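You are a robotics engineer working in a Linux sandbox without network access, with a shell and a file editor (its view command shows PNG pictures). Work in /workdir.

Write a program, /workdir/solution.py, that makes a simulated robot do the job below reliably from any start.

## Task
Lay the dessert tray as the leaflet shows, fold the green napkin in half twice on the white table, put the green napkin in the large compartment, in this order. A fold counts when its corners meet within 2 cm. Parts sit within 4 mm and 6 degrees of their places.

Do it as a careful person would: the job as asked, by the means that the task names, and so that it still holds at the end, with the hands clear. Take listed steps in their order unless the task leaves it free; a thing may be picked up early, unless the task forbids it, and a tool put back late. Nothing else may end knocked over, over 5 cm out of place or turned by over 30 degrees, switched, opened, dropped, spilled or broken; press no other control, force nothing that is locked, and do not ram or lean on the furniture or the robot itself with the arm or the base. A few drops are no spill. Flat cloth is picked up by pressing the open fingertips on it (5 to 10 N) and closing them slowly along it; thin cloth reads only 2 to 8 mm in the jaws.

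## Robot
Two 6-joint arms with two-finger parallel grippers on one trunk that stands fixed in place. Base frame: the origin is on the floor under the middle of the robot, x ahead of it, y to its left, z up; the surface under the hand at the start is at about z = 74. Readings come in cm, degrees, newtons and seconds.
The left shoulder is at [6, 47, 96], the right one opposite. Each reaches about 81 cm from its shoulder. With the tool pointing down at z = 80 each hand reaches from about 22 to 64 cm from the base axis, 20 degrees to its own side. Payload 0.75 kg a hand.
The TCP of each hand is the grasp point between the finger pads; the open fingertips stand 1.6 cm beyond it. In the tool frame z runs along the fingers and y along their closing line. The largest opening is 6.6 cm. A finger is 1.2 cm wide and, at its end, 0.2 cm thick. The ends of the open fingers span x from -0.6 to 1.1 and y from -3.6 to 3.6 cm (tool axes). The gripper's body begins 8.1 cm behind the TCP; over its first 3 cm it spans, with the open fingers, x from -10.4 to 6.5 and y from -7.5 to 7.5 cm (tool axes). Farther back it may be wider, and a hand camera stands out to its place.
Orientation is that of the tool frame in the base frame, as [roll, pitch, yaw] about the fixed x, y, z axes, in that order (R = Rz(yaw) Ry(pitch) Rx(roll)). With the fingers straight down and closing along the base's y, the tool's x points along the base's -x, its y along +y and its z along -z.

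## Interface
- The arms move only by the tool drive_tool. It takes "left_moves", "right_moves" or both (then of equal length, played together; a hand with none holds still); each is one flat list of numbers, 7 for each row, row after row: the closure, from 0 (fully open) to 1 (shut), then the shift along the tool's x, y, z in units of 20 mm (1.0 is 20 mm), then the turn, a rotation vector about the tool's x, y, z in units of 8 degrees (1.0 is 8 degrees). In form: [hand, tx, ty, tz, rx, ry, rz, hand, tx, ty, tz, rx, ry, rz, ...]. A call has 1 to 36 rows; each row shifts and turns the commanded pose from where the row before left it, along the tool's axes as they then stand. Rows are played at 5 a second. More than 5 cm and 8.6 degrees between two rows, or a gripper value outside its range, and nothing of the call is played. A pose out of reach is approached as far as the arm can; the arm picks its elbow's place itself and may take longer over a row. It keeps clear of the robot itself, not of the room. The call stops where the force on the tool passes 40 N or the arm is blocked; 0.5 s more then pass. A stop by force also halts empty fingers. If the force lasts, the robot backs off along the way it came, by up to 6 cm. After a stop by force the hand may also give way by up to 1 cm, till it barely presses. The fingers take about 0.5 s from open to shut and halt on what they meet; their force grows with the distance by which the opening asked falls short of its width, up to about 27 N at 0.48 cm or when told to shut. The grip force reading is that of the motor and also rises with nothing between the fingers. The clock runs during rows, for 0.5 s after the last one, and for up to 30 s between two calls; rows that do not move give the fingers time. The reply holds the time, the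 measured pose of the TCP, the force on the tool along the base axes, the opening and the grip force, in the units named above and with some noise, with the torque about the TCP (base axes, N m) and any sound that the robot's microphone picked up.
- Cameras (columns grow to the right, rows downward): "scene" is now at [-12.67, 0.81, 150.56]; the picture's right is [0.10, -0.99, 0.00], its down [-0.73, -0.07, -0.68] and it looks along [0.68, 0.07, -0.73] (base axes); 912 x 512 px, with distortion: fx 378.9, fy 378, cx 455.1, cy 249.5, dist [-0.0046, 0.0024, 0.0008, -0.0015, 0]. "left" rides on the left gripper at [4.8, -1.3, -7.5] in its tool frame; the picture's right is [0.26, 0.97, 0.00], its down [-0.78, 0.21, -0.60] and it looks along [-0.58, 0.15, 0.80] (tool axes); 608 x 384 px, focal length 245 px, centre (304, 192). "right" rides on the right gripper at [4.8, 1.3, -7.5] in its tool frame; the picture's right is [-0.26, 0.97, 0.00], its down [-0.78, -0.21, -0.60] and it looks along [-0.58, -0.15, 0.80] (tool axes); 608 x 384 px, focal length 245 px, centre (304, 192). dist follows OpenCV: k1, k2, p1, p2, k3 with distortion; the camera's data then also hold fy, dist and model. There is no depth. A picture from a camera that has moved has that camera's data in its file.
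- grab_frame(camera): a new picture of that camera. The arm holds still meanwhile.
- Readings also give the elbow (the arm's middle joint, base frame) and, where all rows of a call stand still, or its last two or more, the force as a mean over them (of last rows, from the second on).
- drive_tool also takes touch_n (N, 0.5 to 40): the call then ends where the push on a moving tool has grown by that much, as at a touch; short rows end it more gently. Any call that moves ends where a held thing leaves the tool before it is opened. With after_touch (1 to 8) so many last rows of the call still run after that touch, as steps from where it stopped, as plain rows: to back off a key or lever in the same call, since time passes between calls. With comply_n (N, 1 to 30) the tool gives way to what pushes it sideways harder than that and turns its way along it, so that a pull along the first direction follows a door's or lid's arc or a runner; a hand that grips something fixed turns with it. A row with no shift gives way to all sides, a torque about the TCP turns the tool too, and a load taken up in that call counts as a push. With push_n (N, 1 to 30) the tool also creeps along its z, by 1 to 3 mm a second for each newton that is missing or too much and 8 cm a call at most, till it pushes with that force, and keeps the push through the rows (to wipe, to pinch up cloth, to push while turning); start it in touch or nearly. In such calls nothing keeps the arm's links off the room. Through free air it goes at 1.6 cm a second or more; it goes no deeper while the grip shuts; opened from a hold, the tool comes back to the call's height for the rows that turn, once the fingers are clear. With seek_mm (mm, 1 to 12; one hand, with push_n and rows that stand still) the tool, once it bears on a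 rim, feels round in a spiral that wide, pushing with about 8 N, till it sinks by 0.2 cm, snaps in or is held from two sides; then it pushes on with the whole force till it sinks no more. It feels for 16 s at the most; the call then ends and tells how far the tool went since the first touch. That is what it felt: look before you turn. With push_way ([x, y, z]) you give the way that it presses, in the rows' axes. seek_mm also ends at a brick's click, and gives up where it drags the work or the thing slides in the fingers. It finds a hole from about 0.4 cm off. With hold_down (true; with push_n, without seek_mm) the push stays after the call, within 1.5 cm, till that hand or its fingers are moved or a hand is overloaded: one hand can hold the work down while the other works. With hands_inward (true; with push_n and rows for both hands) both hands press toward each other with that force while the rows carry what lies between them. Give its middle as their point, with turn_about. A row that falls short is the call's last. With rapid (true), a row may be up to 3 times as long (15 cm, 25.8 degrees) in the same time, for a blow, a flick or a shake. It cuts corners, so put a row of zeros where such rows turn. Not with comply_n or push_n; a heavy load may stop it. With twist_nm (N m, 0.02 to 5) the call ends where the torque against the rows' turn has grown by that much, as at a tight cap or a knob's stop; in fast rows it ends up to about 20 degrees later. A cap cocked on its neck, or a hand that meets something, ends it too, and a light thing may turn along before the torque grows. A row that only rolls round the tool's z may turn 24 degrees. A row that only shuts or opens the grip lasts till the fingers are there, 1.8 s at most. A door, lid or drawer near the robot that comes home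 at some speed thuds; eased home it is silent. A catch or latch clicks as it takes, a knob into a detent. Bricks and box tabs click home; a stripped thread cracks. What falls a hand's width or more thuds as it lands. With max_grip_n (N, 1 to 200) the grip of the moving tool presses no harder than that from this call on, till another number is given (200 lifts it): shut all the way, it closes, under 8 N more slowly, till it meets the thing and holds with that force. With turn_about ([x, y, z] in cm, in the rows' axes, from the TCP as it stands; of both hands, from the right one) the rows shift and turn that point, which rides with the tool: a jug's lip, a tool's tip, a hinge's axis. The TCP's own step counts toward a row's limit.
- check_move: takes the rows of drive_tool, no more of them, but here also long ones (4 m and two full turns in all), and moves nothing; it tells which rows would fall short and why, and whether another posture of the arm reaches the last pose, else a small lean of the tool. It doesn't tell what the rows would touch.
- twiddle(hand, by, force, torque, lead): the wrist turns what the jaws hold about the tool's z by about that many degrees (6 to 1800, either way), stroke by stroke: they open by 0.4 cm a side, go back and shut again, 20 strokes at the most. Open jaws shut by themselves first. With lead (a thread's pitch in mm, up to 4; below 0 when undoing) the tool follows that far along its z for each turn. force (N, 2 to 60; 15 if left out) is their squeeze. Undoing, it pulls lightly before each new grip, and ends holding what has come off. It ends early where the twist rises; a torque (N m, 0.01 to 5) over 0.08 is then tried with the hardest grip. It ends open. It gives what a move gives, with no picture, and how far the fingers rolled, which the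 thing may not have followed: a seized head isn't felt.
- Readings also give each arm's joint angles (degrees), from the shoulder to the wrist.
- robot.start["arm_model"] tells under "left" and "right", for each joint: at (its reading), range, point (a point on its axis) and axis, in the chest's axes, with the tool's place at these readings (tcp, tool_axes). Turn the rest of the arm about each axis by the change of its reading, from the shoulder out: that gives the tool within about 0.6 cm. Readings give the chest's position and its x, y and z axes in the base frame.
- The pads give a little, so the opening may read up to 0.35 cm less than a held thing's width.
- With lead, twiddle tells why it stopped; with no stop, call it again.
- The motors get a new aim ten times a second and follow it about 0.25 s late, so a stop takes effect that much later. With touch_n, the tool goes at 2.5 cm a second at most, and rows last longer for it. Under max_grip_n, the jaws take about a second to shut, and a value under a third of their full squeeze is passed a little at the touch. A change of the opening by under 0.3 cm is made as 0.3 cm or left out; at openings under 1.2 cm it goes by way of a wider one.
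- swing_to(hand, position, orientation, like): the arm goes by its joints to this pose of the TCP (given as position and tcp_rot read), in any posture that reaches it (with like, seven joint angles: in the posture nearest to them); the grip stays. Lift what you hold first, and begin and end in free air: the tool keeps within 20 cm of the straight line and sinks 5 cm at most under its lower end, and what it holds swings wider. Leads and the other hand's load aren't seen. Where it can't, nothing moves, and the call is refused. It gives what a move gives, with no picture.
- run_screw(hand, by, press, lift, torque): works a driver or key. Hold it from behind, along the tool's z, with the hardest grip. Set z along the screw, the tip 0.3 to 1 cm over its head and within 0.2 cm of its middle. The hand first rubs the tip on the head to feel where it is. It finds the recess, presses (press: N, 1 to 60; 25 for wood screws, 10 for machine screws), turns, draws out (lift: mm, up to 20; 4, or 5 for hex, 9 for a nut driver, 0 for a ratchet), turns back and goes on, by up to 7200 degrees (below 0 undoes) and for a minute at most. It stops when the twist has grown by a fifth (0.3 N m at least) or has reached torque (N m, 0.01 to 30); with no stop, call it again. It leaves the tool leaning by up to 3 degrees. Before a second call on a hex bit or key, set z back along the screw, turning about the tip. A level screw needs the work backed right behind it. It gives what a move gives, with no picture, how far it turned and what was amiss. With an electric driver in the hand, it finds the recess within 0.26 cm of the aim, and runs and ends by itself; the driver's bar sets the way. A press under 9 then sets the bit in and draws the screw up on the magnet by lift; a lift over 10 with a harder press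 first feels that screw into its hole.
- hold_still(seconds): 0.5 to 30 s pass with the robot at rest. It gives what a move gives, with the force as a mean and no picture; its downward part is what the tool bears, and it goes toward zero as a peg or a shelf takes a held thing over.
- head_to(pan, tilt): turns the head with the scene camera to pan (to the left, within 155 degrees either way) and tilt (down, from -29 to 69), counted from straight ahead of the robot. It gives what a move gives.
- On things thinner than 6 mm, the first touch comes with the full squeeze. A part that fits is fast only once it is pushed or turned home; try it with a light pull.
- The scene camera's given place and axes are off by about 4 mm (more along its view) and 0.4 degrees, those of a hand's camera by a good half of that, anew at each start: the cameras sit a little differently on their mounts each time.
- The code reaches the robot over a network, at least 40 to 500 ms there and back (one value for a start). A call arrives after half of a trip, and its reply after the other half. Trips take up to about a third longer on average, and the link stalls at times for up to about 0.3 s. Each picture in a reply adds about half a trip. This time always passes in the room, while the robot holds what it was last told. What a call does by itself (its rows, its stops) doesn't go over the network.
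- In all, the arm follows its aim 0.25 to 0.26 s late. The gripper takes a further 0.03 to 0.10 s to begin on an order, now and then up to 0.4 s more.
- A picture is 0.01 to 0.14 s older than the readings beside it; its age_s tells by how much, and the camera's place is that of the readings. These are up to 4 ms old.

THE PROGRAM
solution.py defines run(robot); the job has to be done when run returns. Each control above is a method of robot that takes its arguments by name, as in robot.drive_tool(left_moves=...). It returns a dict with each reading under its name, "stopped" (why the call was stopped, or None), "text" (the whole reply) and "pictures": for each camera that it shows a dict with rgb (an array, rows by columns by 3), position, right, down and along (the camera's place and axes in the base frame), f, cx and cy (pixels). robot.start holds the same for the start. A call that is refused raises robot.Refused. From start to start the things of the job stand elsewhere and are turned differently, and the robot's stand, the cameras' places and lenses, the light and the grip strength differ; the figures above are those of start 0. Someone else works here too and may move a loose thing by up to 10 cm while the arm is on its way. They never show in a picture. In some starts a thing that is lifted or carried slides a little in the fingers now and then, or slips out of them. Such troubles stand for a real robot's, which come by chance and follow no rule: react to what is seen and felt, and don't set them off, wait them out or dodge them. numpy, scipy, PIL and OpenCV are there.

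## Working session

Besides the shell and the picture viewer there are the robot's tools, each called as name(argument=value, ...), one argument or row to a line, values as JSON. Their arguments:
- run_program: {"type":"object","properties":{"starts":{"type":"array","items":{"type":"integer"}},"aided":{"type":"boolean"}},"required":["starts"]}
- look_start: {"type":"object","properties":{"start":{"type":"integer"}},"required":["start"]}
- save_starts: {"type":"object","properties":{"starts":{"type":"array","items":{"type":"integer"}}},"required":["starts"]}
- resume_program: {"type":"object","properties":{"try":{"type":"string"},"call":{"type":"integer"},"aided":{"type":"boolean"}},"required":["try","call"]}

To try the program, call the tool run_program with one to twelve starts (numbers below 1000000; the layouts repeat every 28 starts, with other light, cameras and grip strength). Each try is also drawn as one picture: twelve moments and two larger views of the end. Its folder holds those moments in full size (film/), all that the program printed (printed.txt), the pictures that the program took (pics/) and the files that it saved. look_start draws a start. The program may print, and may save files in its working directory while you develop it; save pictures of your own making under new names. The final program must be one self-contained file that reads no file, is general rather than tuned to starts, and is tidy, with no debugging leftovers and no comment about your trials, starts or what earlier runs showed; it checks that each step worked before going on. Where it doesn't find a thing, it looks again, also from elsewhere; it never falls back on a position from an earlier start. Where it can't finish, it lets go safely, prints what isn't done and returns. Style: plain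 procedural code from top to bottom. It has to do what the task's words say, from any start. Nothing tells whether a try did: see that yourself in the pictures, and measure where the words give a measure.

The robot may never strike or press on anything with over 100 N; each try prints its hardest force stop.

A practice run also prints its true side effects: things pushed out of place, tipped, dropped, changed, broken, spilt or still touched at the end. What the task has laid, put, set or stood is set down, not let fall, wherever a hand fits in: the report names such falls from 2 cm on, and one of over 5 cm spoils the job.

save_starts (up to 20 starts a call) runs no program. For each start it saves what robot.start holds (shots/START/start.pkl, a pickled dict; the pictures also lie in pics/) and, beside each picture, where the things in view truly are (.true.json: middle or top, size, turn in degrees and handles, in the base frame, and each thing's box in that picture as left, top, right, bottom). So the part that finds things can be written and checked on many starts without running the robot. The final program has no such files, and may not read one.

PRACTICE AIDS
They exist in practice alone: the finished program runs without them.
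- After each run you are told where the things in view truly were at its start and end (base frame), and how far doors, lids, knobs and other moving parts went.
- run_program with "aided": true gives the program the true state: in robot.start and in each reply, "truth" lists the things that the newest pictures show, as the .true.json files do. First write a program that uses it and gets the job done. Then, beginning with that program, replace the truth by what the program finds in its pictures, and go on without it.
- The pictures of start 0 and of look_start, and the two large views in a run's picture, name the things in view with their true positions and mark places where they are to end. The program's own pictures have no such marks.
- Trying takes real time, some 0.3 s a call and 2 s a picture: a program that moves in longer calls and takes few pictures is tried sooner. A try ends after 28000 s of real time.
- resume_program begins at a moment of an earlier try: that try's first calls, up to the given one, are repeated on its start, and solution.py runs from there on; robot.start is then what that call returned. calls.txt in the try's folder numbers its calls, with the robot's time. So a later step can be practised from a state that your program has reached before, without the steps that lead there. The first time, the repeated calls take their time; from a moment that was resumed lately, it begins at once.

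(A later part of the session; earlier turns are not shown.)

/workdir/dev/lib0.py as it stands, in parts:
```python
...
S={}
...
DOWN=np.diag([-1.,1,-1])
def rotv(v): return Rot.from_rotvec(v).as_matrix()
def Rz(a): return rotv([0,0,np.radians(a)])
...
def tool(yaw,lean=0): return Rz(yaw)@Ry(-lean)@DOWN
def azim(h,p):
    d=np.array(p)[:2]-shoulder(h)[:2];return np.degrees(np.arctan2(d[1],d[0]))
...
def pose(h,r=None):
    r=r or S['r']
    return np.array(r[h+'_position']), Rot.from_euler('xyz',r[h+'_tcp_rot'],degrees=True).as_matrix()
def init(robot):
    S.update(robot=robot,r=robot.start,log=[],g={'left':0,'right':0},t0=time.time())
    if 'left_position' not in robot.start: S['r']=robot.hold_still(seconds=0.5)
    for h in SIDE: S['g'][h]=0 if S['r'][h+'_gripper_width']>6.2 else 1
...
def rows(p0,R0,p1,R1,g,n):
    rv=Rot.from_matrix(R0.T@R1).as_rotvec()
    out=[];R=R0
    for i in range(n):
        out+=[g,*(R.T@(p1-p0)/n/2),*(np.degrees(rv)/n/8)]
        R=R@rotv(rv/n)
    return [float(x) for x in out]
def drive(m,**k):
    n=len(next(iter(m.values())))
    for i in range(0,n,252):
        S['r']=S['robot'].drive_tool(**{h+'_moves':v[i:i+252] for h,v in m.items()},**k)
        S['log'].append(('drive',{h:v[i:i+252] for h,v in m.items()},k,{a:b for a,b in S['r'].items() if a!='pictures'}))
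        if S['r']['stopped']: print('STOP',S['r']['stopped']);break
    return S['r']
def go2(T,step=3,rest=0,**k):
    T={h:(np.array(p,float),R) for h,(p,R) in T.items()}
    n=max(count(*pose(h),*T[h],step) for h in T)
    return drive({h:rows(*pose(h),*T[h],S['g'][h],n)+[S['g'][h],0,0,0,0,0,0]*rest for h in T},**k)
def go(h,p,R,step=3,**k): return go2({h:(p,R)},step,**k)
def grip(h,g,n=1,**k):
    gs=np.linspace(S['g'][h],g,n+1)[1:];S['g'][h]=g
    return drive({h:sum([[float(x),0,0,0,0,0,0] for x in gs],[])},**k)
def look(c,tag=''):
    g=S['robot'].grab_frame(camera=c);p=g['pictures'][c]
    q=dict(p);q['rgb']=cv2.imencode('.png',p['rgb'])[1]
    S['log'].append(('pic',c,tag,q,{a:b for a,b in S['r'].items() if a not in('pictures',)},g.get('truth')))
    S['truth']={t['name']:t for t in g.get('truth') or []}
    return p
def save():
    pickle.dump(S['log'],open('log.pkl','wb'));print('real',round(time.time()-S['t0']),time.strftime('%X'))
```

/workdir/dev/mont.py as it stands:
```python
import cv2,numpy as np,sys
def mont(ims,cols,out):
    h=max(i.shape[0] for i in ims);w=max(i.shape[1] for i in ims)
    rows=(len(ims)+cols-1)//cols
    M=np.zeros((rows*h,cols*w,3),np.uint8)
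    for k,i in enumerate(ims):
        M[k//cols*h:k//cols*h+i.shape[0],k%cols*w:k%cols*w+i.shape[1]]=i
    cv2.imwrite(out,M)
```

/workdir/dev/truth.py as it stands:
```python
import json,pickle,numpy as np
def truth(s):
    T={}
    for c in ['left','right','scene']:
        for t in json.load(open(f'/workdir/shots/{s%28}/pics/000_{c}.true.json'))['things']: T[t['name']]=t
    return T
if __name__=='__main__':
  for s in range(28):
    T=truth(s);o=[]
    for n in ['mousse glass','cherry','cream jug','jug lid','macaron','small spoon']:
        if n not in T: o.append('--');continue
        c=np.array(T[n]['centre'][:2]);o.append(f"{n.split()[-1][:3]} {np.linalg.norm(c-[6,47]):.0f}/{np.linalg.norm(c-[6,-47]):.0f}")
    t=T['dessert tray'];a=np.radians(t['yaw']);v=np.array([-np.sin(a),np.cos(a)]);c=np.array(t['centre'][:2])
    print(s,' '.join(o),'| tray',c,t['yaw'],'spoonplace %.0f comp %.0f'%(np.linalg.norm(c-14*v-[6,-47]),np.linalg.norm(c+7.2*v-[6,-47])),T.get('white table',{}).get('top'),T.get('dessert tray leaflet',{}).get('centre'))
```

```bash
cd /workdir/dev; cat > util.py <<'E'
import pickle,cv2,numpy as np,glob
from mont import mont
from truth import truth
def pics(run,cam=None,tag=None):
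    out=[]
    for e in pickle.load(open(f'/workdir/runs/{run}/log.pkl','rb')):
        if e[0]=='pic' and (cam is None or e[1]==cam) and (tag is None or str(e[2]).startswith(tag)):
            q=dict(e[3]);q['rgb']=cv2.imdecode(q['rgb'],1);q['cam']=e[1];q['tag']=e[2];q['r']=e[4];q['truth']={t['name']:t for t in e[5] or []};out.append(q)
    return out
def bgr(p): return np.ascontiguousarray(p['rgb'][...,::-1])
np.set_printoptions(precision=2,suppress=True,linewidth=200)
E
python3 -c "
from util import *
ims=[]
for r in (0,2,8,12):
  P=pics(f'004_start{r}','right');print(len(P),P[0]['f'],P[0]['cx'],P[0].get('dist'))
  from lib0 import pose
  p,R=pose('right',P[0]['r']);print(R.T@(P[0]['position']-p),R.T@P[0]['along'],R.T@P[0]['right'])
  ims+=[bgr(P[i]) for i in (1,9,20)]
mont(ims,3,'a.png')
for s in range(0,28,3):
  d=pickle.load(open(f'../shots/{s}/start.pkl','rb'));c=d['pictures']['scene'];print(c['position'],c['f'],c.get('fy'),c.get('dist'),c.get('model'),c['rgb'].shape,d['head pan, tilt'],d['chest position'],d['arm_model']['left']['point'][1],d['pictures']['left']['f'])
"
```

```text
28 245.3 304.0 None
[ 4.82  1.22 -7.55] [-0.58 -0.15  0.8 ] [-0.26  0.97 -0.  ]
28 245.3 304.0 None
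[ 4.73  1.16 -7.57] [-0.58 -0.15  0.8 ] [-0.26  0.97  0.  ]
28 245.3 304.0 None
[ 4.86  1.18 -7.54] [-0.58 -0.15  0.8 ] [-0.26  0.97  0.  ]
28 245.3 304.0 None
[ 4.83  1.18 -7.55] [-0.58 -0.15  0.8 ] [-0.26  0.97  0.  ]
[-12.67   0.81 150.56] 378.9 378.0 [-0.  0.  0. -0.  0.] radial (512, 912, 3) [5.8, 46.8] [0.0, -0.01, 95.99] [6.0, 47.0, 0.0] 245.3
[-13.04  -0.23 149.97] 411.1 410.1 [-0.  0.  0. -0.  0.] radial (512, 912, 3) [-1.7, 51.1] [0.01, 0.01, 95.99] [6.0, 47.0, 0.0] 245.3
[-12.17  -0.19 151.41] 317.6 316.9 [-0.  0.  0. -0.  0.] radial (512, 912, 3) [-1.3, 40.9] [-0.01, -0.0, 96.0] [6.0, 47.0, 0.0] 245.3
[-14.09   1.17 148.82] 361.3 360.4 [-0.  0.  0. -0.  0.] radial (512, 912, 3) [10.0, 60.2] [0.01, 0.01, 95.99] [6.0, 47.0, 0.0] 245.3
[-14.24   0.39 148.6 ] 430.9 429.8 [-0.  0.  0. -0.  0.] radial (512, 912, 3) [3.4, 62.1] [-0.0, 0.0, 96.01] [6.0, 47.0, 0.0] 245.3
[-12.53   0.27 150.74] 418.8 417.8 [-0.  0.  0. -0.  0.] radial (512, 912, 3) [1.9, 45.5] [0.01, 0.01, 96.02] [6.0, 47.0, 0.0] 245.3
[-14.64   0.21 148.23] 317.4 316.7 [-0.  0.  0. -0.  0.] radial (512, 912, 3) [2.0, 65.5] [-0.0, 0.01, 96.01] [6.0, 47.0, 0.0] 245.3
[-13.37  -1.45 149.69] 377.5 376.6 [-0.  0.  0. -0.  0.] radial (512, 912, 3) [-11.2, 53.2] [0.01, -0.0, 95.99] [6.0, 47.0, 0.0] 245.3
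[-13.31  -1.09 149.69] 340.9 340.1 [-0.  0.  0. -0.  0.] radial (512, 912, 3) [-8.4, 53.2] [-0.0, -0.01, 95.99] [6.0, 47.0, 0.0] 245.3
[-12.71   1.03 150.55] 380.2 379.4 [-0.  0.  0. -0.  0.] radial (512, 912, 3) [7.4, 46.9] [0.02, 0.0, 95.98] [6.0, 47.0, 0.0] 245.3
```

View /workdir/dev/a.png

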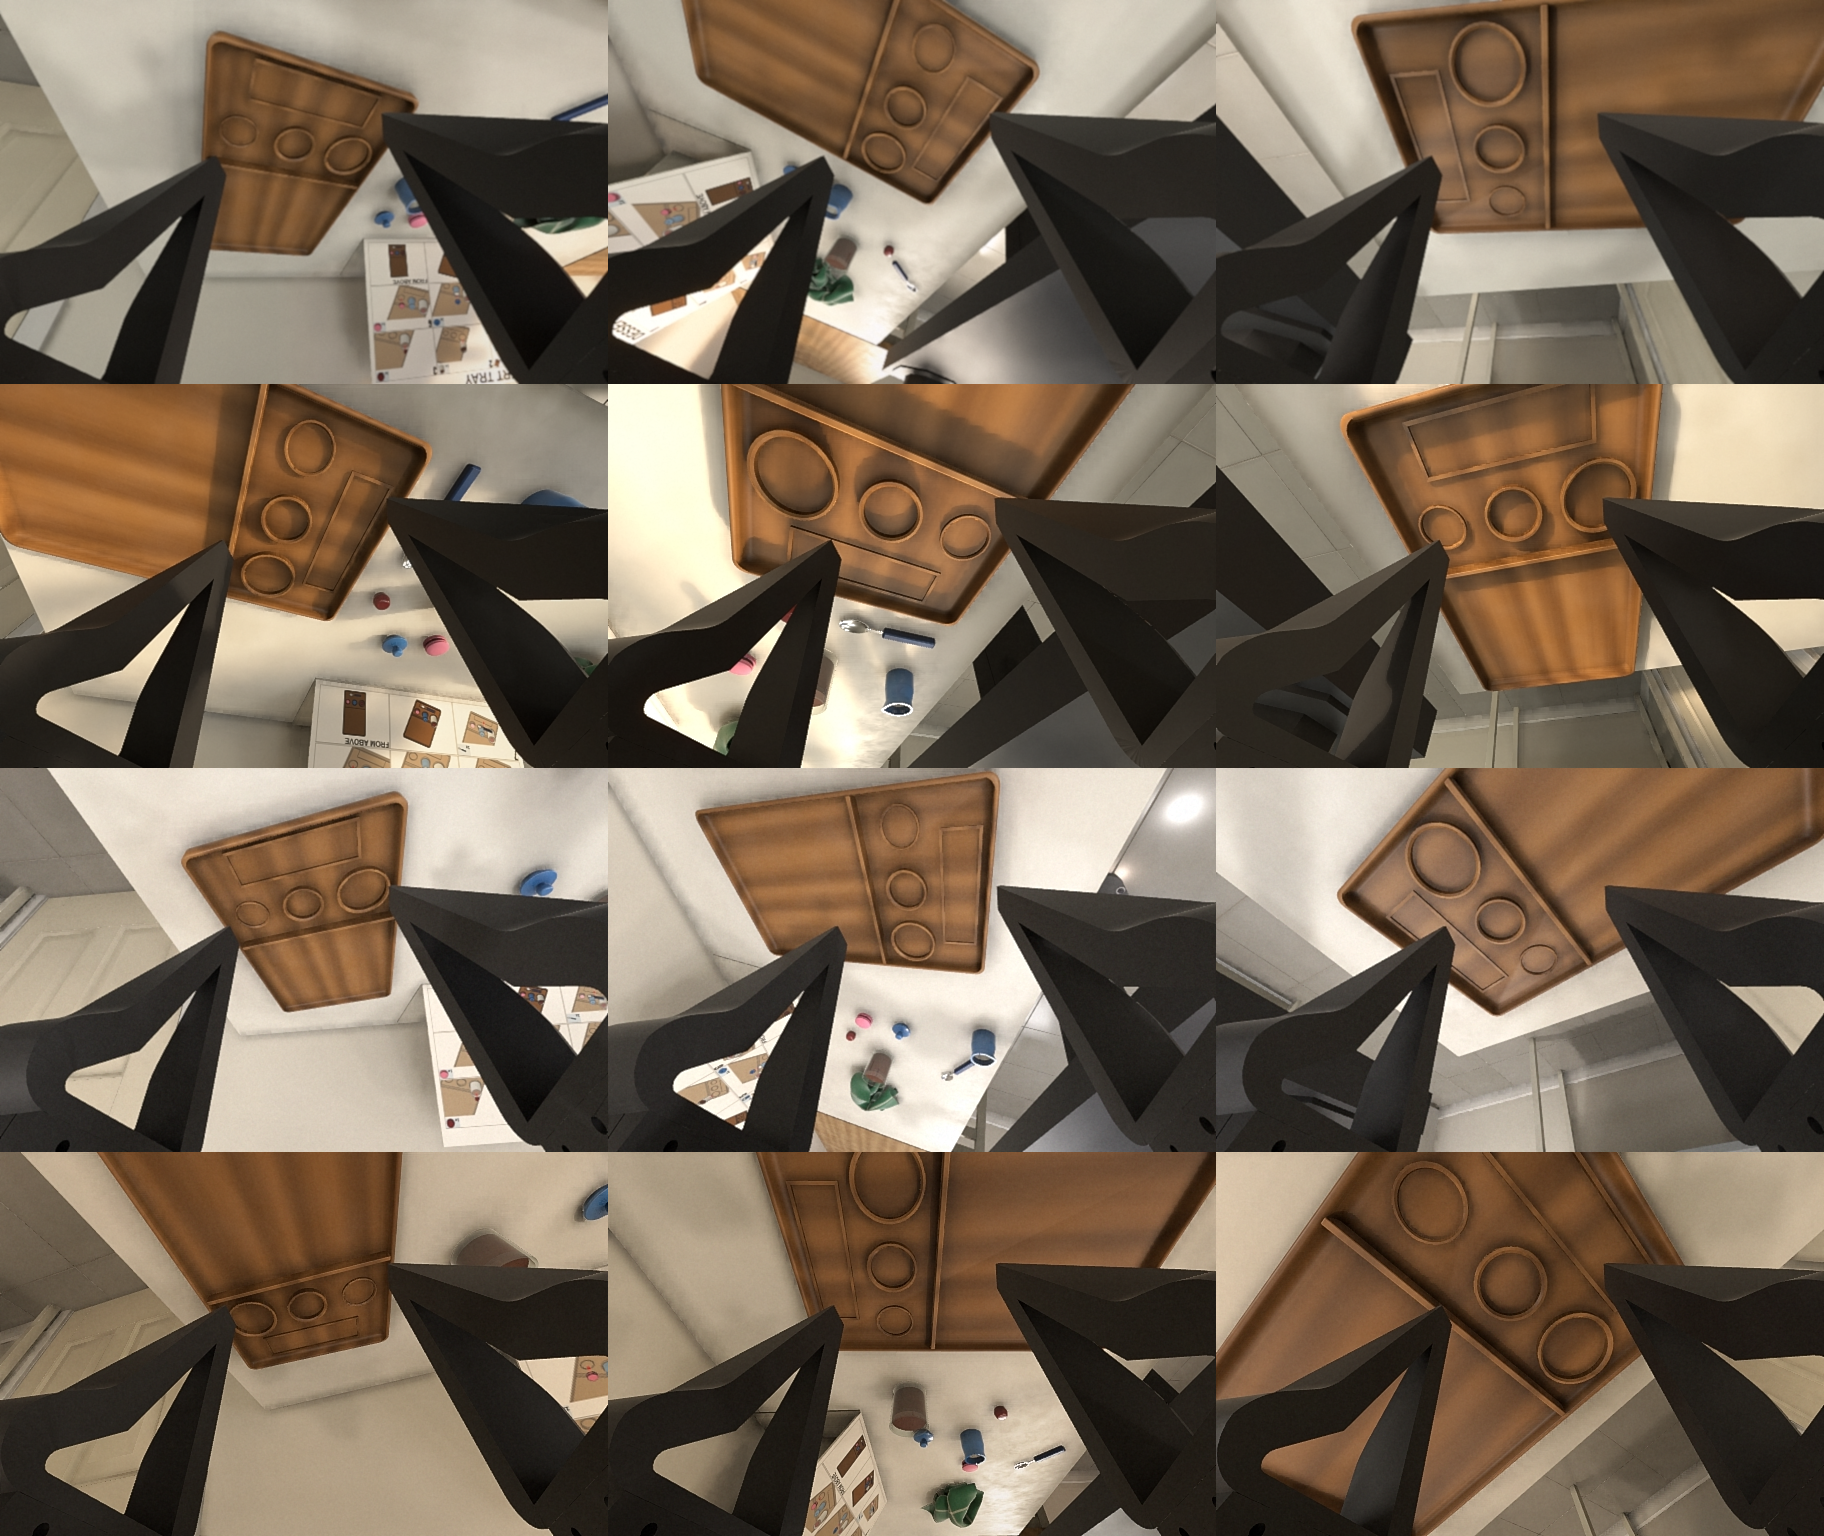

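```bash
cd /workdir/dev; cat > fit0.py <<'E'
from util import *
from lib0 import *
from scipy.optimize import least_squares
from scipy.ndimage import map_coordinates
def axes(p): return np.column_stack([p['right'],p['down'],p['along']])
def proj(P,pos,A,p):
    q=(P-pos)@A
    return np.stack([p['f']*q[...,0]/q[...,2]+p['cx']-.5,p.get('fy',p['f'])*q[...,1]/q[...,2]+p['cy']-.5],-1),q[...,2]
def rect(p,pos,A,z,s=20):
    u,v=np.meshgrid(np.arange(-14,14,1/s),-np.arange(-21,21,1/s))
    uv,_=proj(np.stack([u,v,u*0+z],-1),pos,A,p)
    return cv2.remap(bgr(p),uv.astype(np.float32),None,cv2.INTER_CUBIC)
def intray(p,s):
    t=truth(s)['dessert tray'];R=Rz(t['yaw']);c=np.array([*t['centre'][:2],74.])
    return R.T@(p['position']-c),R.T@axes(p)
if __name__=='__main__':
  ims=[]
  for s in (0,2,8,12):
    p=pics(f'004_start{s}','scene')[0]
    i=rect(p,*intray(p,s),1.0)
    for k in range(-20,21,5):
        cv2.line(i,(0,420-20*k),(560,420-20*k),(0,255,0),1);cv2.line(i,(280+20*k,0),(280+20*k,840),(0,255,0),1)
    ims.append(i)
  mont(ims[:3],3,'a.png')
E
python3 fit0.py
```

```text
(no output)
```

View /workdir/dev/a.png

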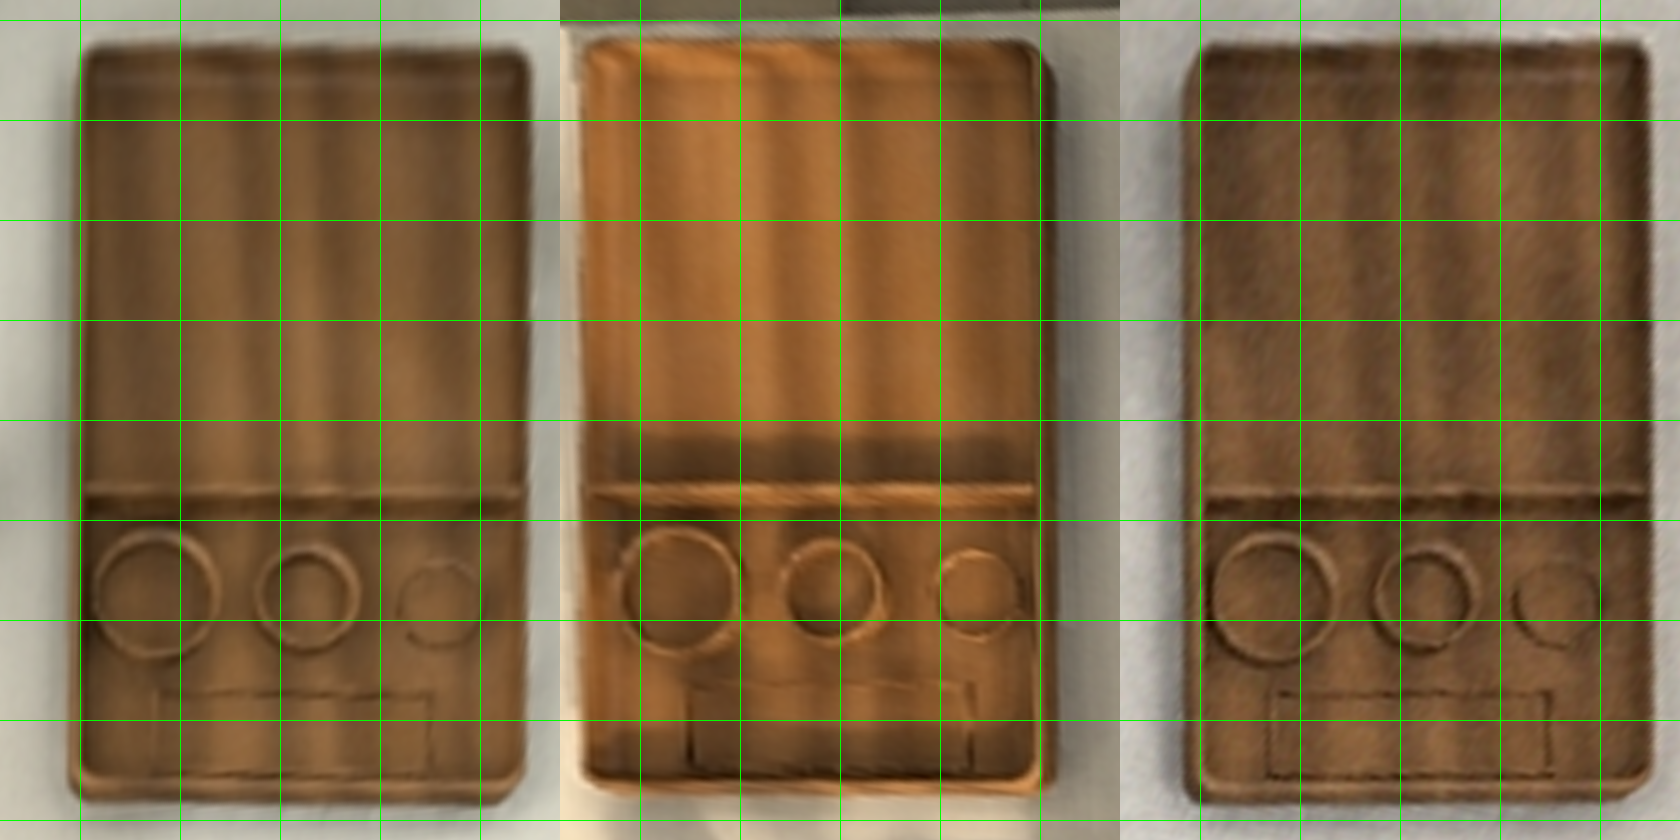

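```bash
cd /workdir/dev; cat > fit1.py <<'E'
from fit0 import *
from scipy.sparse import lil_matrix
G0=dict(u1=-7.2,u2=.3,u3=7.,v1=-8.5,v2=-8.5,v3=-8.5,r1=3.1,r2=2.45,r3=2.15,z1=1.1,z2=1.1,z3=.7,dv=-3.6,dz=1.5,ra=-7,rb=7,rc=-12.7,rd=-16.9,rz=.7,foot=0.,zt=1.9,zf=.1,infl=0.)
def model(G):
    P=[];N=[];K=[]
    for i in '123':
        a=np.linspace(0,2*np.pi,32,endpoint=False);n=np.c_[np.cos(a),np.sin(a),0*a]
        P.append(n*G['r'+i]+[G['u'+i],G['v'+i],G['z'+i]]);N.append(n);K+=[.4 if i<'3' else .2]*32
    def line(a,b,n,k,m):
        P.append(np.linspace(a,b,m));N.append(np.tile(n,(m,1)));K.extend([k]*m)
    line([-9.5,G['dv'],G['dz']],[9.5,G['dv'],G['dz']],[0,1,0],.6,24)
    for v in 'cd': line([-6,G['r'+v],G['rz']],[6,G['r'+v],G['rz']],[0,1,0],.25,16)
    for u in 'ab': line([G['r'+u],-16,G['rz']],[G['r'+u],-13.5,G['rz']],[1,0,0],.25,6)
    for k,z,e in((-1,G['zt'],G['infl']),(-2,G['zf'],G['foot'])):
        for s in(-1,1):
            line([s*(11.3+e),-16.5,z],[s*(11.3+e),16.5,z],[s,0,0],k,30)
            line([-9.3,s*(18.5+e),z],[9.3,s*(18.5+e),z],[0,s,0],k,18)
    return np.vstack(P),np.vstack(N).astype(float),np.array(K)
def feats(p):
    im=cv2.GaussianBlur(p['rgb'].astype(np.float32),(0,0),.7)
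    b=cv2.GaussianBlur(im,(0,0),1.2)
    wood=((b[...,0]+8)/(b[...,2]+8)>1.65)
    dark=(b.max(2)<75)&~wood
    dark=cv2.morphologyEx(dark.astype(np.uint8),cv2.MORPH_OPEN,np.ones((5,5)))
    return im@np.float32([.3,.6,.1]),wood.astype(np.float32),cv2.dilate(dark,np.ones((9,9))).astype(np.float32)
def samp(I,uv,c=0): return map_coordinates(I,[uv[...,1],uv[...,0]],order=1,cval=c)
def match(p,F,pos,A,M,reach):
    P,N,K=M;L,wood,dark=F
    uv,z=proj(P,pos,A,p);T=np.cross(N,[0,0,1])
    t=proj(P+.05*T,pos,A,p)[0]-uv;t/=np.linalg.norm(t,axis=1)[:,None];n=np.c_[t[:,1],-t[:,0]]
    sc=np.sum((proj(P+.05*N,pos,A,p)[0]-uv)*n,1)/.05;n*=np.sign(sc)[:,None];sc=abs(sc)
    facing=np.sum((pos-P)*N,1)/pos[2]
    ok=(z>3)&((K>0)|((K==-1)&(facing<0))|((K==-2)&(facing>0.25)))
    s=np.arange(-reach,reach+.1,.5);Q=uv[:,None]+s[None,:,None]*n[:,None]
    w=np.clip(K*sc*.5+1.2,1.5,8)[:,None,None]*n[:,None];hw=np.clip(K*sc*.3,0,5)[:,None,None]*n[:,None]
    c=samp(L,Q)+5;a=samp(L,Q+hw)-samp(L,Q+w);b=samp(L,Q-hw)-samp(L,Q-w)
    rid=(np.minimum(a,b)*.5+(a+b)*.25)/c*samp(wood,Q+w)*samp(wood,Q-w)
    edge=(samp(L,Q+n[:,None])-samp(L,Q-n[:,None]))/200*samp(wood,Q-4*n[:,None])*(1-samp(wood,Q+4*n[:,None],1))
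    R=np.where(K[:,None]>0,rid,edge)*(1-samp(dark,Q,1))
    j=R.argmax(1);i=np.arange(len(P));ok&=(R[i,j]>.03)&(j>0)&(j<len(s)-1);j=np.clip(j,1,len(s)-2)
    d=s[j]+.25*(R[i,j-1]-R[i,j+1])/np.minimum(R[i,j-1]+R[i,j+1]-2*R[i,j],-1e-6)
    return np.flatnonzero(ok),(uv+d[:,None]*n)[ok],n[ok]
def fit(p,pos,A,M):
    F=feats(p);L,wood,dark=F
    ys,xs=np.mgrid[4:384:8,4:608:8];ok=dark[ys,xs]<.5;wv=wood[ys,xs][ok]>.5
    rays=np.c_[(xs[ok]-304)/p['f'],(ys[ok]-192)/p['f'],np.ones(ok.sum())]
    def score(e):
        d=rays@(A@rotv(e)).T;q=pos+d*((1-pos[2])/np.minimum(d[:,2],-1e-3))[:,None]
        return np.mean(((abs(q[:,0])<11.5)&(abs(q[:,1])<18.7))==wv)
    g=np.radians(np.arange(-8,8.1,2));e=max(([a,b,c] for a in g for b in g for c in g[1::2]),key=score)
    A=A@rotv(e)
    for reach in (16,12,8,5,3,2.5):
        i,uv,n=match(p,F,pos,A,M,reach)
        f=lambda x:np.r_[np.sum((proj(M[0][i],pos+x[:3],rotv(x[3:])@A,p)[0]-uv)*n,1),x[:3]*.3]
        r=least_squares(f,np.zeros(6),loss='cauchy',f_scale=reach/5);pos=pos+r.x[:3];A=rotv(r.x[3:])@A
    return pos,A,(i,uv,n),np.median(abs(r.fun))
if __name__=='__main__':
    G=dict(G0);keys=[k for k in G if k not in('infl','zt')]
    PP=[(s,p) for s in (0,2,8,12) for p in pics(f'004_start{s}','right')]
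    for it in range(3):
        M=model(G);R=[fit(p,*intray(p,s),M) for s,p in PP]
        print(np.array([r[3] for r in R]).mean())
        H=np.eye(len(keys))*1;b=np.zeros(len(keys))
        dM=[model({**G,k:G[k]+.01})[0] for k in keys]
        for (s,p),(pos,A,(i,uv,n),e) in zip(PP,R):
            f=lambda P,x:np.sum((proj(P[i],pos+x[:3],rotv(x[3:])@A,p)[0]-uv)*n,1)
            r=f(M[0],np.zeros(6));w=np.sqrt(1/(1+(r/.7)**2))
            Jp=np.array([(f(M[0],1e-4*x)-r)/1e-4 for x in np.eye(6)]).T*w[:,None];Jg=np.array([(f(P,np.zeros(6))-r)/.01 for P in dM]).T*w[:,None]
            Q=np.eye(len(r))-Jp@np.linalg.pinv(Jp);H+=Jg.T@Q@Jg;b+=Jg.T@Q@(r*w)
        for k,d in zip(keys,-np.linalg.solve(H,b)): G[k]=round(float(G[k]+1.3*d),3)
        print(G)
    out=[];ims=[]
    for k,((s,p),(pos,A,(i,uv,n),e)) in enumerate(zip(PP,R)):
        t=truth(s)['dessert tray'];Rt=Rz(t['yaw']);c=np.array([*t['centre'][:2],74.])
        E=Rt@A@axes(p).T;tp,tR=pose('right',p['r']);tt=c+Rt@pos+E@(tp-p['position'])
        q=np.array(p['r']['right_joint angles'])[[0,1,3,4,5,6]];Z=Rz(q[0])
        out.append((s,q,tp,tR,tt,E@tR,e,len(i)))
        if s in(0,12) and k%2==0: print(s,q.round(0),'dp',Z.T@(tt-tp),'rot',Z.T@Rot.from_matrix(E).as_rotvec(degrees=True),'%.2f'%e,len(i))
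        if k%28 in(9,):
            im=bgr(p)
            for x in proj(M[0],pos,A,p)[0][i]: cv2.circle(im,tuple(int(round(v)) for v in x),0,(0,255,0))
            ims.append(im)
    mont(ims,2,'a.png');pickle.dump(out,open('cal.pkl','wb'))
E
time python3 fit1.py
```

```text
0.4128026329744632
{'u1': -7.143, 'u2': 0.422, 'u3': 7.148, 'v1': -8.483, 'v2': -8.483, 'v3': -8.49, 'r1': 3.039, 'r2': 2.428, 'r3': 2.127, 'z1': 1.187, 'z2': 1.211, 'z3': 0.705, 'dv': -3.68, 'dz': 1.771, 'ra': -7.077, 'rb': 7.005, 'rc': -12.88, 'rd': -16.987, 'rz': 0.776, 'foot': -0.141, 'zt': 1.9, 'zf': -0.005, 'infl': 0.0}
0.26499375172349204
{'u1': -7.046, 'u2': 0.488, 'u3': 7.284, 'v1': -8.499, 'v2': -8.502, 'v3': -8.514, 'r1': 3.014, 'r2': 2.415, 'r3': 2.122, 'z1': 1.304, 'z2': 1.313, 'z3': 0.806, 'dv': -3.737, 'dz': 1.938, 'ra': -6.984, 'rb': 6.974, 'rc': -12.947, 'rd': -17.073, 'rz': 0.963, 'foot': -0.198, 'zt': 1.9, 'zf': 0.164, 'infl': 0.0}
0.1931382628026208
{'u1': -7.003, 'u2': 0.506, 'u3': 7.407, 'v1': -8.517, 'v2': -8.521, 'v3': -8.527, 'r1': 3.004, 'r2': 2.407, 'r3': 2.113, 'z1': 1.363, 'z2': 1.367, 'z3': 1.057, 'dv': -3.773, 'dz': 2.012, 'ra': -6.938, 'rb': 6.958, 'rc': -12.955, 'rd': -17.06, 'rz': 1.042, 'foot': -0.192, 'zt': 1.9, 'zf': 0.305, 'infl': 0.0}
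0 [ 27.  20. 104.  -1.  56. -16.] dp [ 0.21  0.1  -0.16] rot [ 2.3   1.32 -0.35] 0.23 166
0 [ 36.   5. 112.  -0.  63.  -3.] dp [ 0.1  -0.03 -0.08] rot [2.8  1.1  0.14] 0.15 209
0 [ 30.  -2. 107.   0.  76. -15.] dp [-0.02 -0.02 -0.18] rot [3.2  0.89 0.6 ] 0.20 208
0 [ 36.   6. 113.   0.  60.   5.] dp [ 0.12 -0.07 -0.07] rot [2.76 1.11 0.04] 0.14 204
0 [ 24. -13. 131.   3.  48. -69.] dp [ 0.11  0.18 -0.24] rot [ 2.28  1.   -0.04] 0.18 202
0 [  20.   21.   78.    0.   82. -117.] dp [-0.5  -0.59 -0.52] rot [4.98 0.39 0.77] 0.23 141
0 [  30.   23.   95.   -0.   62. -161.] dp [-0.32 -0.15 -0.07] rot [ 3.08  1.08 -0.07] 0.33 132
0 [ 29.   1. 114.  -0.  64. -50.] dp [ 0.01  0.22 -0.15] rot [2.71 0.99 0.08] 0.24 231
0 [ 27.  15. 110.   0.  54. -12.] dp [ 0.26  0.07 -0.13] rot [ 2.4   1.29 -0.3 ] 0.20 180
0 [ 38.  14. 108.   0.  60.  77.] dp [ 0.14 -0.26 -0.09] rot [ 2.64  1.67 -0.33] 0.17 197
0 [ 35.  26.  83.  -0.  70. 120.] dp [-0.05 -0.37 -0.09] rot [2.92 1.56 0.31] 0.23 165
0 [ 32.  -1. 137.  -3.  14. 161.] dp [-0.02 -0.76 -0.43] rot [ 1.63  1.22 -0.84] 0.12 182
0 [ 40.  15. 100.   0.  65.  54.] dp [ 0.19 -0.19 -0.07] rot [2.53 1.59 0.03] 0.15 213
0 [ 32.  12. 113.   0.  56.  10.] dp [ 0.22 -0.05 -0.12] rot [ 2.56  1.33 -0.2 ] 0.19 200
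12 [  1.  36.  76.  -0.  68. -14.] dp [ 0.24 -0.14  0.08] rot [ 2.85 -0.21 -0.58] 0.19 168
12 [ 6. 18. 92. -0. 69. -4.] dp [ 0.12 -0.07  0.05] rot [ 2.83 -0.34 -0.49] 0.20 179
12 [  9.  -8. 142. -13.  18.  26.] dp [-0.09 -0.38  0.11] rot [ 1.55 -0.02 -1.66] 0.20 200
12 [  6. -17. 142.  -5.  26.  18.] dp [-0.05 -0.25  0.16] rot [ 1.75 -0.08 -1.42] 0.21 201
12 [ -2.  22.  90.   0.  68. -65.] dp [0.32 0.09 0.14] rot [ 2.82 -0.01 -0.46] 0.19 191
12 [  -6.   13.   96.    2.   58. -130.] dp [0.26 0.3  0.2 ] rot [ 2.25 -0.   -0.68] 0.25 208
12 [  -0.   35.   74.    0.   70. -152.] dp [0.04 0.25 0.1 ] rot [ 3.01 -0.36 -0.58] 0.21 175
12 [-11.  -6. 116.   4.  55. -73.] dp [0.26 0.17 0.16] rot [ 2.42 -0.34 -0.77] 0.23 182
12 [  5.  -7. 138.  -4.  20.  -7.] dp [ 0.04 -0.4   0.2 ] rot [ 1.68 -0.14 -1.53] 0.18 197
12 [ 4. 34. 80.  0. 66. 53.] dp [-0.06 -0.17  0.06] rot [ 2.79 -0.5  -0.55] 0.17 166
12 [  3.  30.  91.   0.  44. 124.] dp [-0.19 -0.19  0.05] rot [ 2.32 -0.44 -1.03] 0.22 186
12 [  0.  13. 116.   2.  20. 154.] dp [-0.23 -0.34  0.01] rot [ 1.82 -0.5  -1.48] 0.15 181
12 [10. 29. 77.  0. 73. 53.] dp [-0.07 -0.14  0.05] rot [ 2.91 -0.37 -0.34] 0.14 193
12 [ 2. 26. 89. -0. 64.  9.] dp [ 0.09 -0.17  0.05] rot [ 2.9  -0.37 -0.71] 0.17 173
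real	0m31.646s
user	0m32.052s
sys	0m0.120s
```

```bash
cd /workdir/dev; sed -i "s/^G0=dict.*/G0={'u1': -7.003, 'u2': 0.506, 'u3': 7.407, 'v1': -8.517, 'v2': -8.521, 'v3': -8.527, 'r1': 3.004, 'r2': 2.407, 'r3': 2.113, 'z1': 1.363, 'z2': 1.367, 'z3': 1.057, 'dv': -3.773, 'dz': 2.012, 'ra': -6.938, 'rb': 6.958, 'rc': -12.955, 'rd': -17.06, 'rz': 1.042, 'foot': -0.192, 'zt': 1.9, 'zf': 0.1, 'infl': 0.0}/; s/not in('infl','zt')/not in('infl','zf')/; s/range(3):/range(6):/; s/if s in(0,12) and k%2==0/if 0/; s/1.3\*d/1.0*d/" fit1.py; python3 fit1.py | tail -3
cat > fit2.py <<'E'
from fit0 import *
out=pickle.load(open('cal.pkl','rb'))
def fk(m,q):
    R=np.eye(3);t=np.zeros(3);ax=[];pt=[]
    for j,a in zip([0,1,3,4,5,6],q):
        w=np.array(m['axis'][j]);c=np.array(m['point'][j])+[0,0,96];ax.append(R@w);pt.append(R@c+t)
        Q=rotv(w*np.radians(a-m['at'][j]));t=t+R@(c-Q@c);R=R@Q
    return R@(np.array(m['tcp'])+[0,0,96])+t,R@np.array(m['tool_axes']).T,np.array(ax),np.array(pt)
for s in (0,2,8,12):
    m=pickle.load(open(f'../shots/{s}/start.pkl','rb'))['arm_model']['right']
    D=[o for o in out if o[0]==s and o[6]<.3 and o[7]>120]
    print(s,len(D),'fk-read',np.abs([fk(m,o[1])[0]-o[2] for o in D]).max(0))
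    def res(x,mode):
        r=[]
        for _,q,tp,tR,tt,TR,e,n in D:
            p0,R0,ax,pt=fk(m,q)
            tq=np.array([np.cross(p0-8*R0[:,2]-c,[0,0,-1])@a for a,c in zip(ax,pt)])/50
            p1,R1,_,_=fk(m,q+x[:6]+x[15:21]*tq*(mode>0))
            p=tp+p1-p0+R1@x[6:9];R=R1@R0.T@tR@rotv(np.radians(x[9:12]))
            c=np.array(truth(s)['dessert tray']['centre']);Z=Rz(x[14]);p=c+Z@(p-c)+[x[12],x[13],0];R=Z@R
            r.append(np.r_[(tt-p)/.05,Rot.from_matrix(TR@R.T).as_rotvec(degrees=True)/.15])
        return np.r_[np.ravel(r),x/np.r_[[4]*6,[.25]*3,[.25]*3,.04,.04,.3,[1]*6]]
    for mode in (0,1):
        r=least_squares(res,np.zeros(21),args=(mode,),loss='soft_l1');e=r.fun[:-21].reshape(-1,6)*([.05]*3+[.15]*3)
        print(r.x[:6],r.x[6:12],r.x[12:15],r.x[15:],'\n   mad',1.48*np.median(abs(e),0),'max',abs(e).max(0))
E
python3 fit2.py
```

```text
{'u1': -7.0, 'u2': 0.503, 'u3': 7.405, 'v1': -8.523, 'v2': -8.527, 'v3': -8.535, 'r1': 3.001, 'r2': 2.405, 'r3': 2.117, 'z1': 1.11, 'z2': 1.118, 'z3': 0.812, 'dv': -3.784, 'dz': 1.769, 'ra': -6.936, 'rb': 6.948, 'rc': -12.957, 'rd': -17.061, 'rz': 0.792, 'foot': -0.167, 'zt': 1.636, 'zf': 0.1, 'infl': 0.0}
0.17010647937234497
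{'u1': -7.0, 'u2': 0.503, 'u3': 7.405, 'v1': -8.523, 'v2': -8.527, 'v3': -8.535, 'r1': 3.001, 'r2': 2.405, 'r3': 2.117, 'z1': 1.11, 'z2': 1.118, 'z3': 0.812, 'dv': -3.785, 'dz': 1.769, 'ra': -6.936, 'rb': 6.948, 'rc': -12.957, 'rd': -17.061, 'rz': 0.792, 'foot': -0.167, 'zt': 1.636, 'zf': 0.1, 'infl': 0.0}
0 28 fk-read [0.05 0.05 0.08]
[-1.15 -0.03 -0.08  3.15  1.31 -1.87] [-0.27  0.11  0.45  0.2   0.05 -0.01] [0.42 0.01 0.72] [0. 0. 0. 0. 0. 0.] 
   mad [0.06 0.1  0.03 0.19 0.12 0.11] max [0.14 0.92 0.44 1.95 0.41 0.39]
[-1.33  0.9  -1.42  3.16  1.4  -1.96] [-0.26  0.1   0.41  0.25  0.03 -0.01] [0.14 0.01 0.82] [-0.   -0.63  1.47  0.03 -0.71  0.  ] 
   mad [0.07 0.1  0.04 0.24 0.13 0.12] max [0.16 0.84 0.44 1.87 0.54 0.4 ]
2 28 fk-read [0.05 0.04 0.08]
[-0.55  0.16  0.25  1.22 -0.39 -1.6 ] [-0.13 -0.1   0.1  -0.18 -0.09 -0.01] [0.04 0.   0.07] [0. 0. 0. 0. 0. 0.] 
   mad [0.06 0.07 0.05 0.15 0.15 0.11] max [0.23 0.1  0.22 0.33 0.64 0.36]
[-0.51 -0.3   0.26  1.24 -0.41 -1.68] [-0.12 -0.1   0.1  -0.17 -0.06 -0.01] [ 0.11  0.01 -0.04] [-0.    0.54  0.28  0.18 -0.31  0.  ] 
   mad [0.06 0.06 0.07 0.17 0.15 0.11] max [0.23 0.09 0.14 0.35 0.56 0.37]
8 27 fk-read [0.06 0.04 0.05]
[ 0.97  0.14  0.15 -2.24 -0.49  3.58] [ 0.15 -0.2   0.02  0.16 -0.34  0.01] [ 0.07  0.01 -0.14] [0. 0. 0. 0. 0. 0.] 
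   mad [0.04 0.03 0.05 0.12 0.11 0.06] max [0.08 0.11 0.14 0.22 0.3  0.13]
[ 0.96  0.53 -0.31 -2.23 -0.47  3.57] [ 0.15 -0.21  0.    0.17 -0.36  0.01] [ 0.01  0.   -0.13] [-0.   -0.36  0.59 -0.23 -0.25 -0.  ] 
   mad [0.03 0.02 0.04 0.12 0.12 0.06] max [0.08 0.11 0.1  0.2  0.33 0.12]
12 28 fk-read [0.06 0.06 0.05]
[-1.09  0.15  0.08  3.03 -0.38 -1.35] [-0.15 -0.22  0.04 -0.09  0.1  -0.  ] [ 0.03 -0.    0.22] [0. 0. 0. 0. 0. 0.] 
   mad [0.03 0.05 0.03 0.09 0.06 0.08] max [0.12 0.14 0.07 0.32 0.36 0.17]
[-1.09  0.61 -0.25  3.03 -0.39 -1.33] [-0.15 -0.22 -0.01 -0.09  0.08 -0.  ] [-0.02 -0.01  0.24] [-0.   -0.35  0.38  0.05 -0.56 -0.  ] 
   mad [0.03 0.05 0.02 0.08 0.08 0.08] max [0.12 0.15 0.06 0.3  0.34 0.18]
```

```bash
cd /workdir
cat > solution.py <<'E'
import sys; sys.path.insert(0,'/workdir/dev')
from lib0 import *
np.set_printoptions(precision=2,suppress=True,linewidth=200)
def nap(tag):
    look('scene',tag);n=S['truth']['green napkin'];print(tag,n['own_corners'],n['lies_open'],round(time.time()-S['t0']),S['r']['t']);return np.array(n['own_corners']),np.array(n['centre'])
def st(h,t):
    r=S['r'];print(t,r[h+'_position'],r[h+'_force'],r[h+'_gripper_width'],r[h+'_grip_force'])
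def pinch(h,p,yaw,g=.45):
    a=azim(h,p);yaw=(yaw-a+90)%180-90+a;R=tool(yaw)
    S['g'][h]=g
    go(h,[*p[:2],84],R);go(h,[*p[:2],78],R,rest=1);st(h,'above');look(h,'above')
    go(h,[*p[:2],75.8],R,step=1);st(h,'down')
    drive({h:[g,0,0,0,0,0,0]*5},push_n=6);st(h,'push')
    grip(h,1,8,push_n=6);st(h,'shut');look(h,'shut')
    return R
def run(robot):
    init(robot)
    go2({'left':([35,60,100],DOWN),'right':([35,-55,100],DOWN)})
    S['r']=robot.head_to(pan=15,tilt=45)
    h='left'
    for k in range(2):
        C,c=nap('start');i=np.argmax(C[:,1]);d=c-C[i];d[2]=0;d/=np.linalg.norm(d)
        R=pinch(h,C[i]+2.2*d,np.degrees(np.arctan2(d[1],d[0]))+90*k)
        go(h,[45,35,122],R,rest=3);st(h,'up');nap('hang');look(h,'hang')
        go(h,[47,20,118],R,rest=3)
        go(h,[45,58,80],R,step=2);go(h,[45,61,76.5],R,step=2);grip(h,.3);go(h,[42,66,95],R)
    nap('end')
    save()
E
```

```text
(no output)
```

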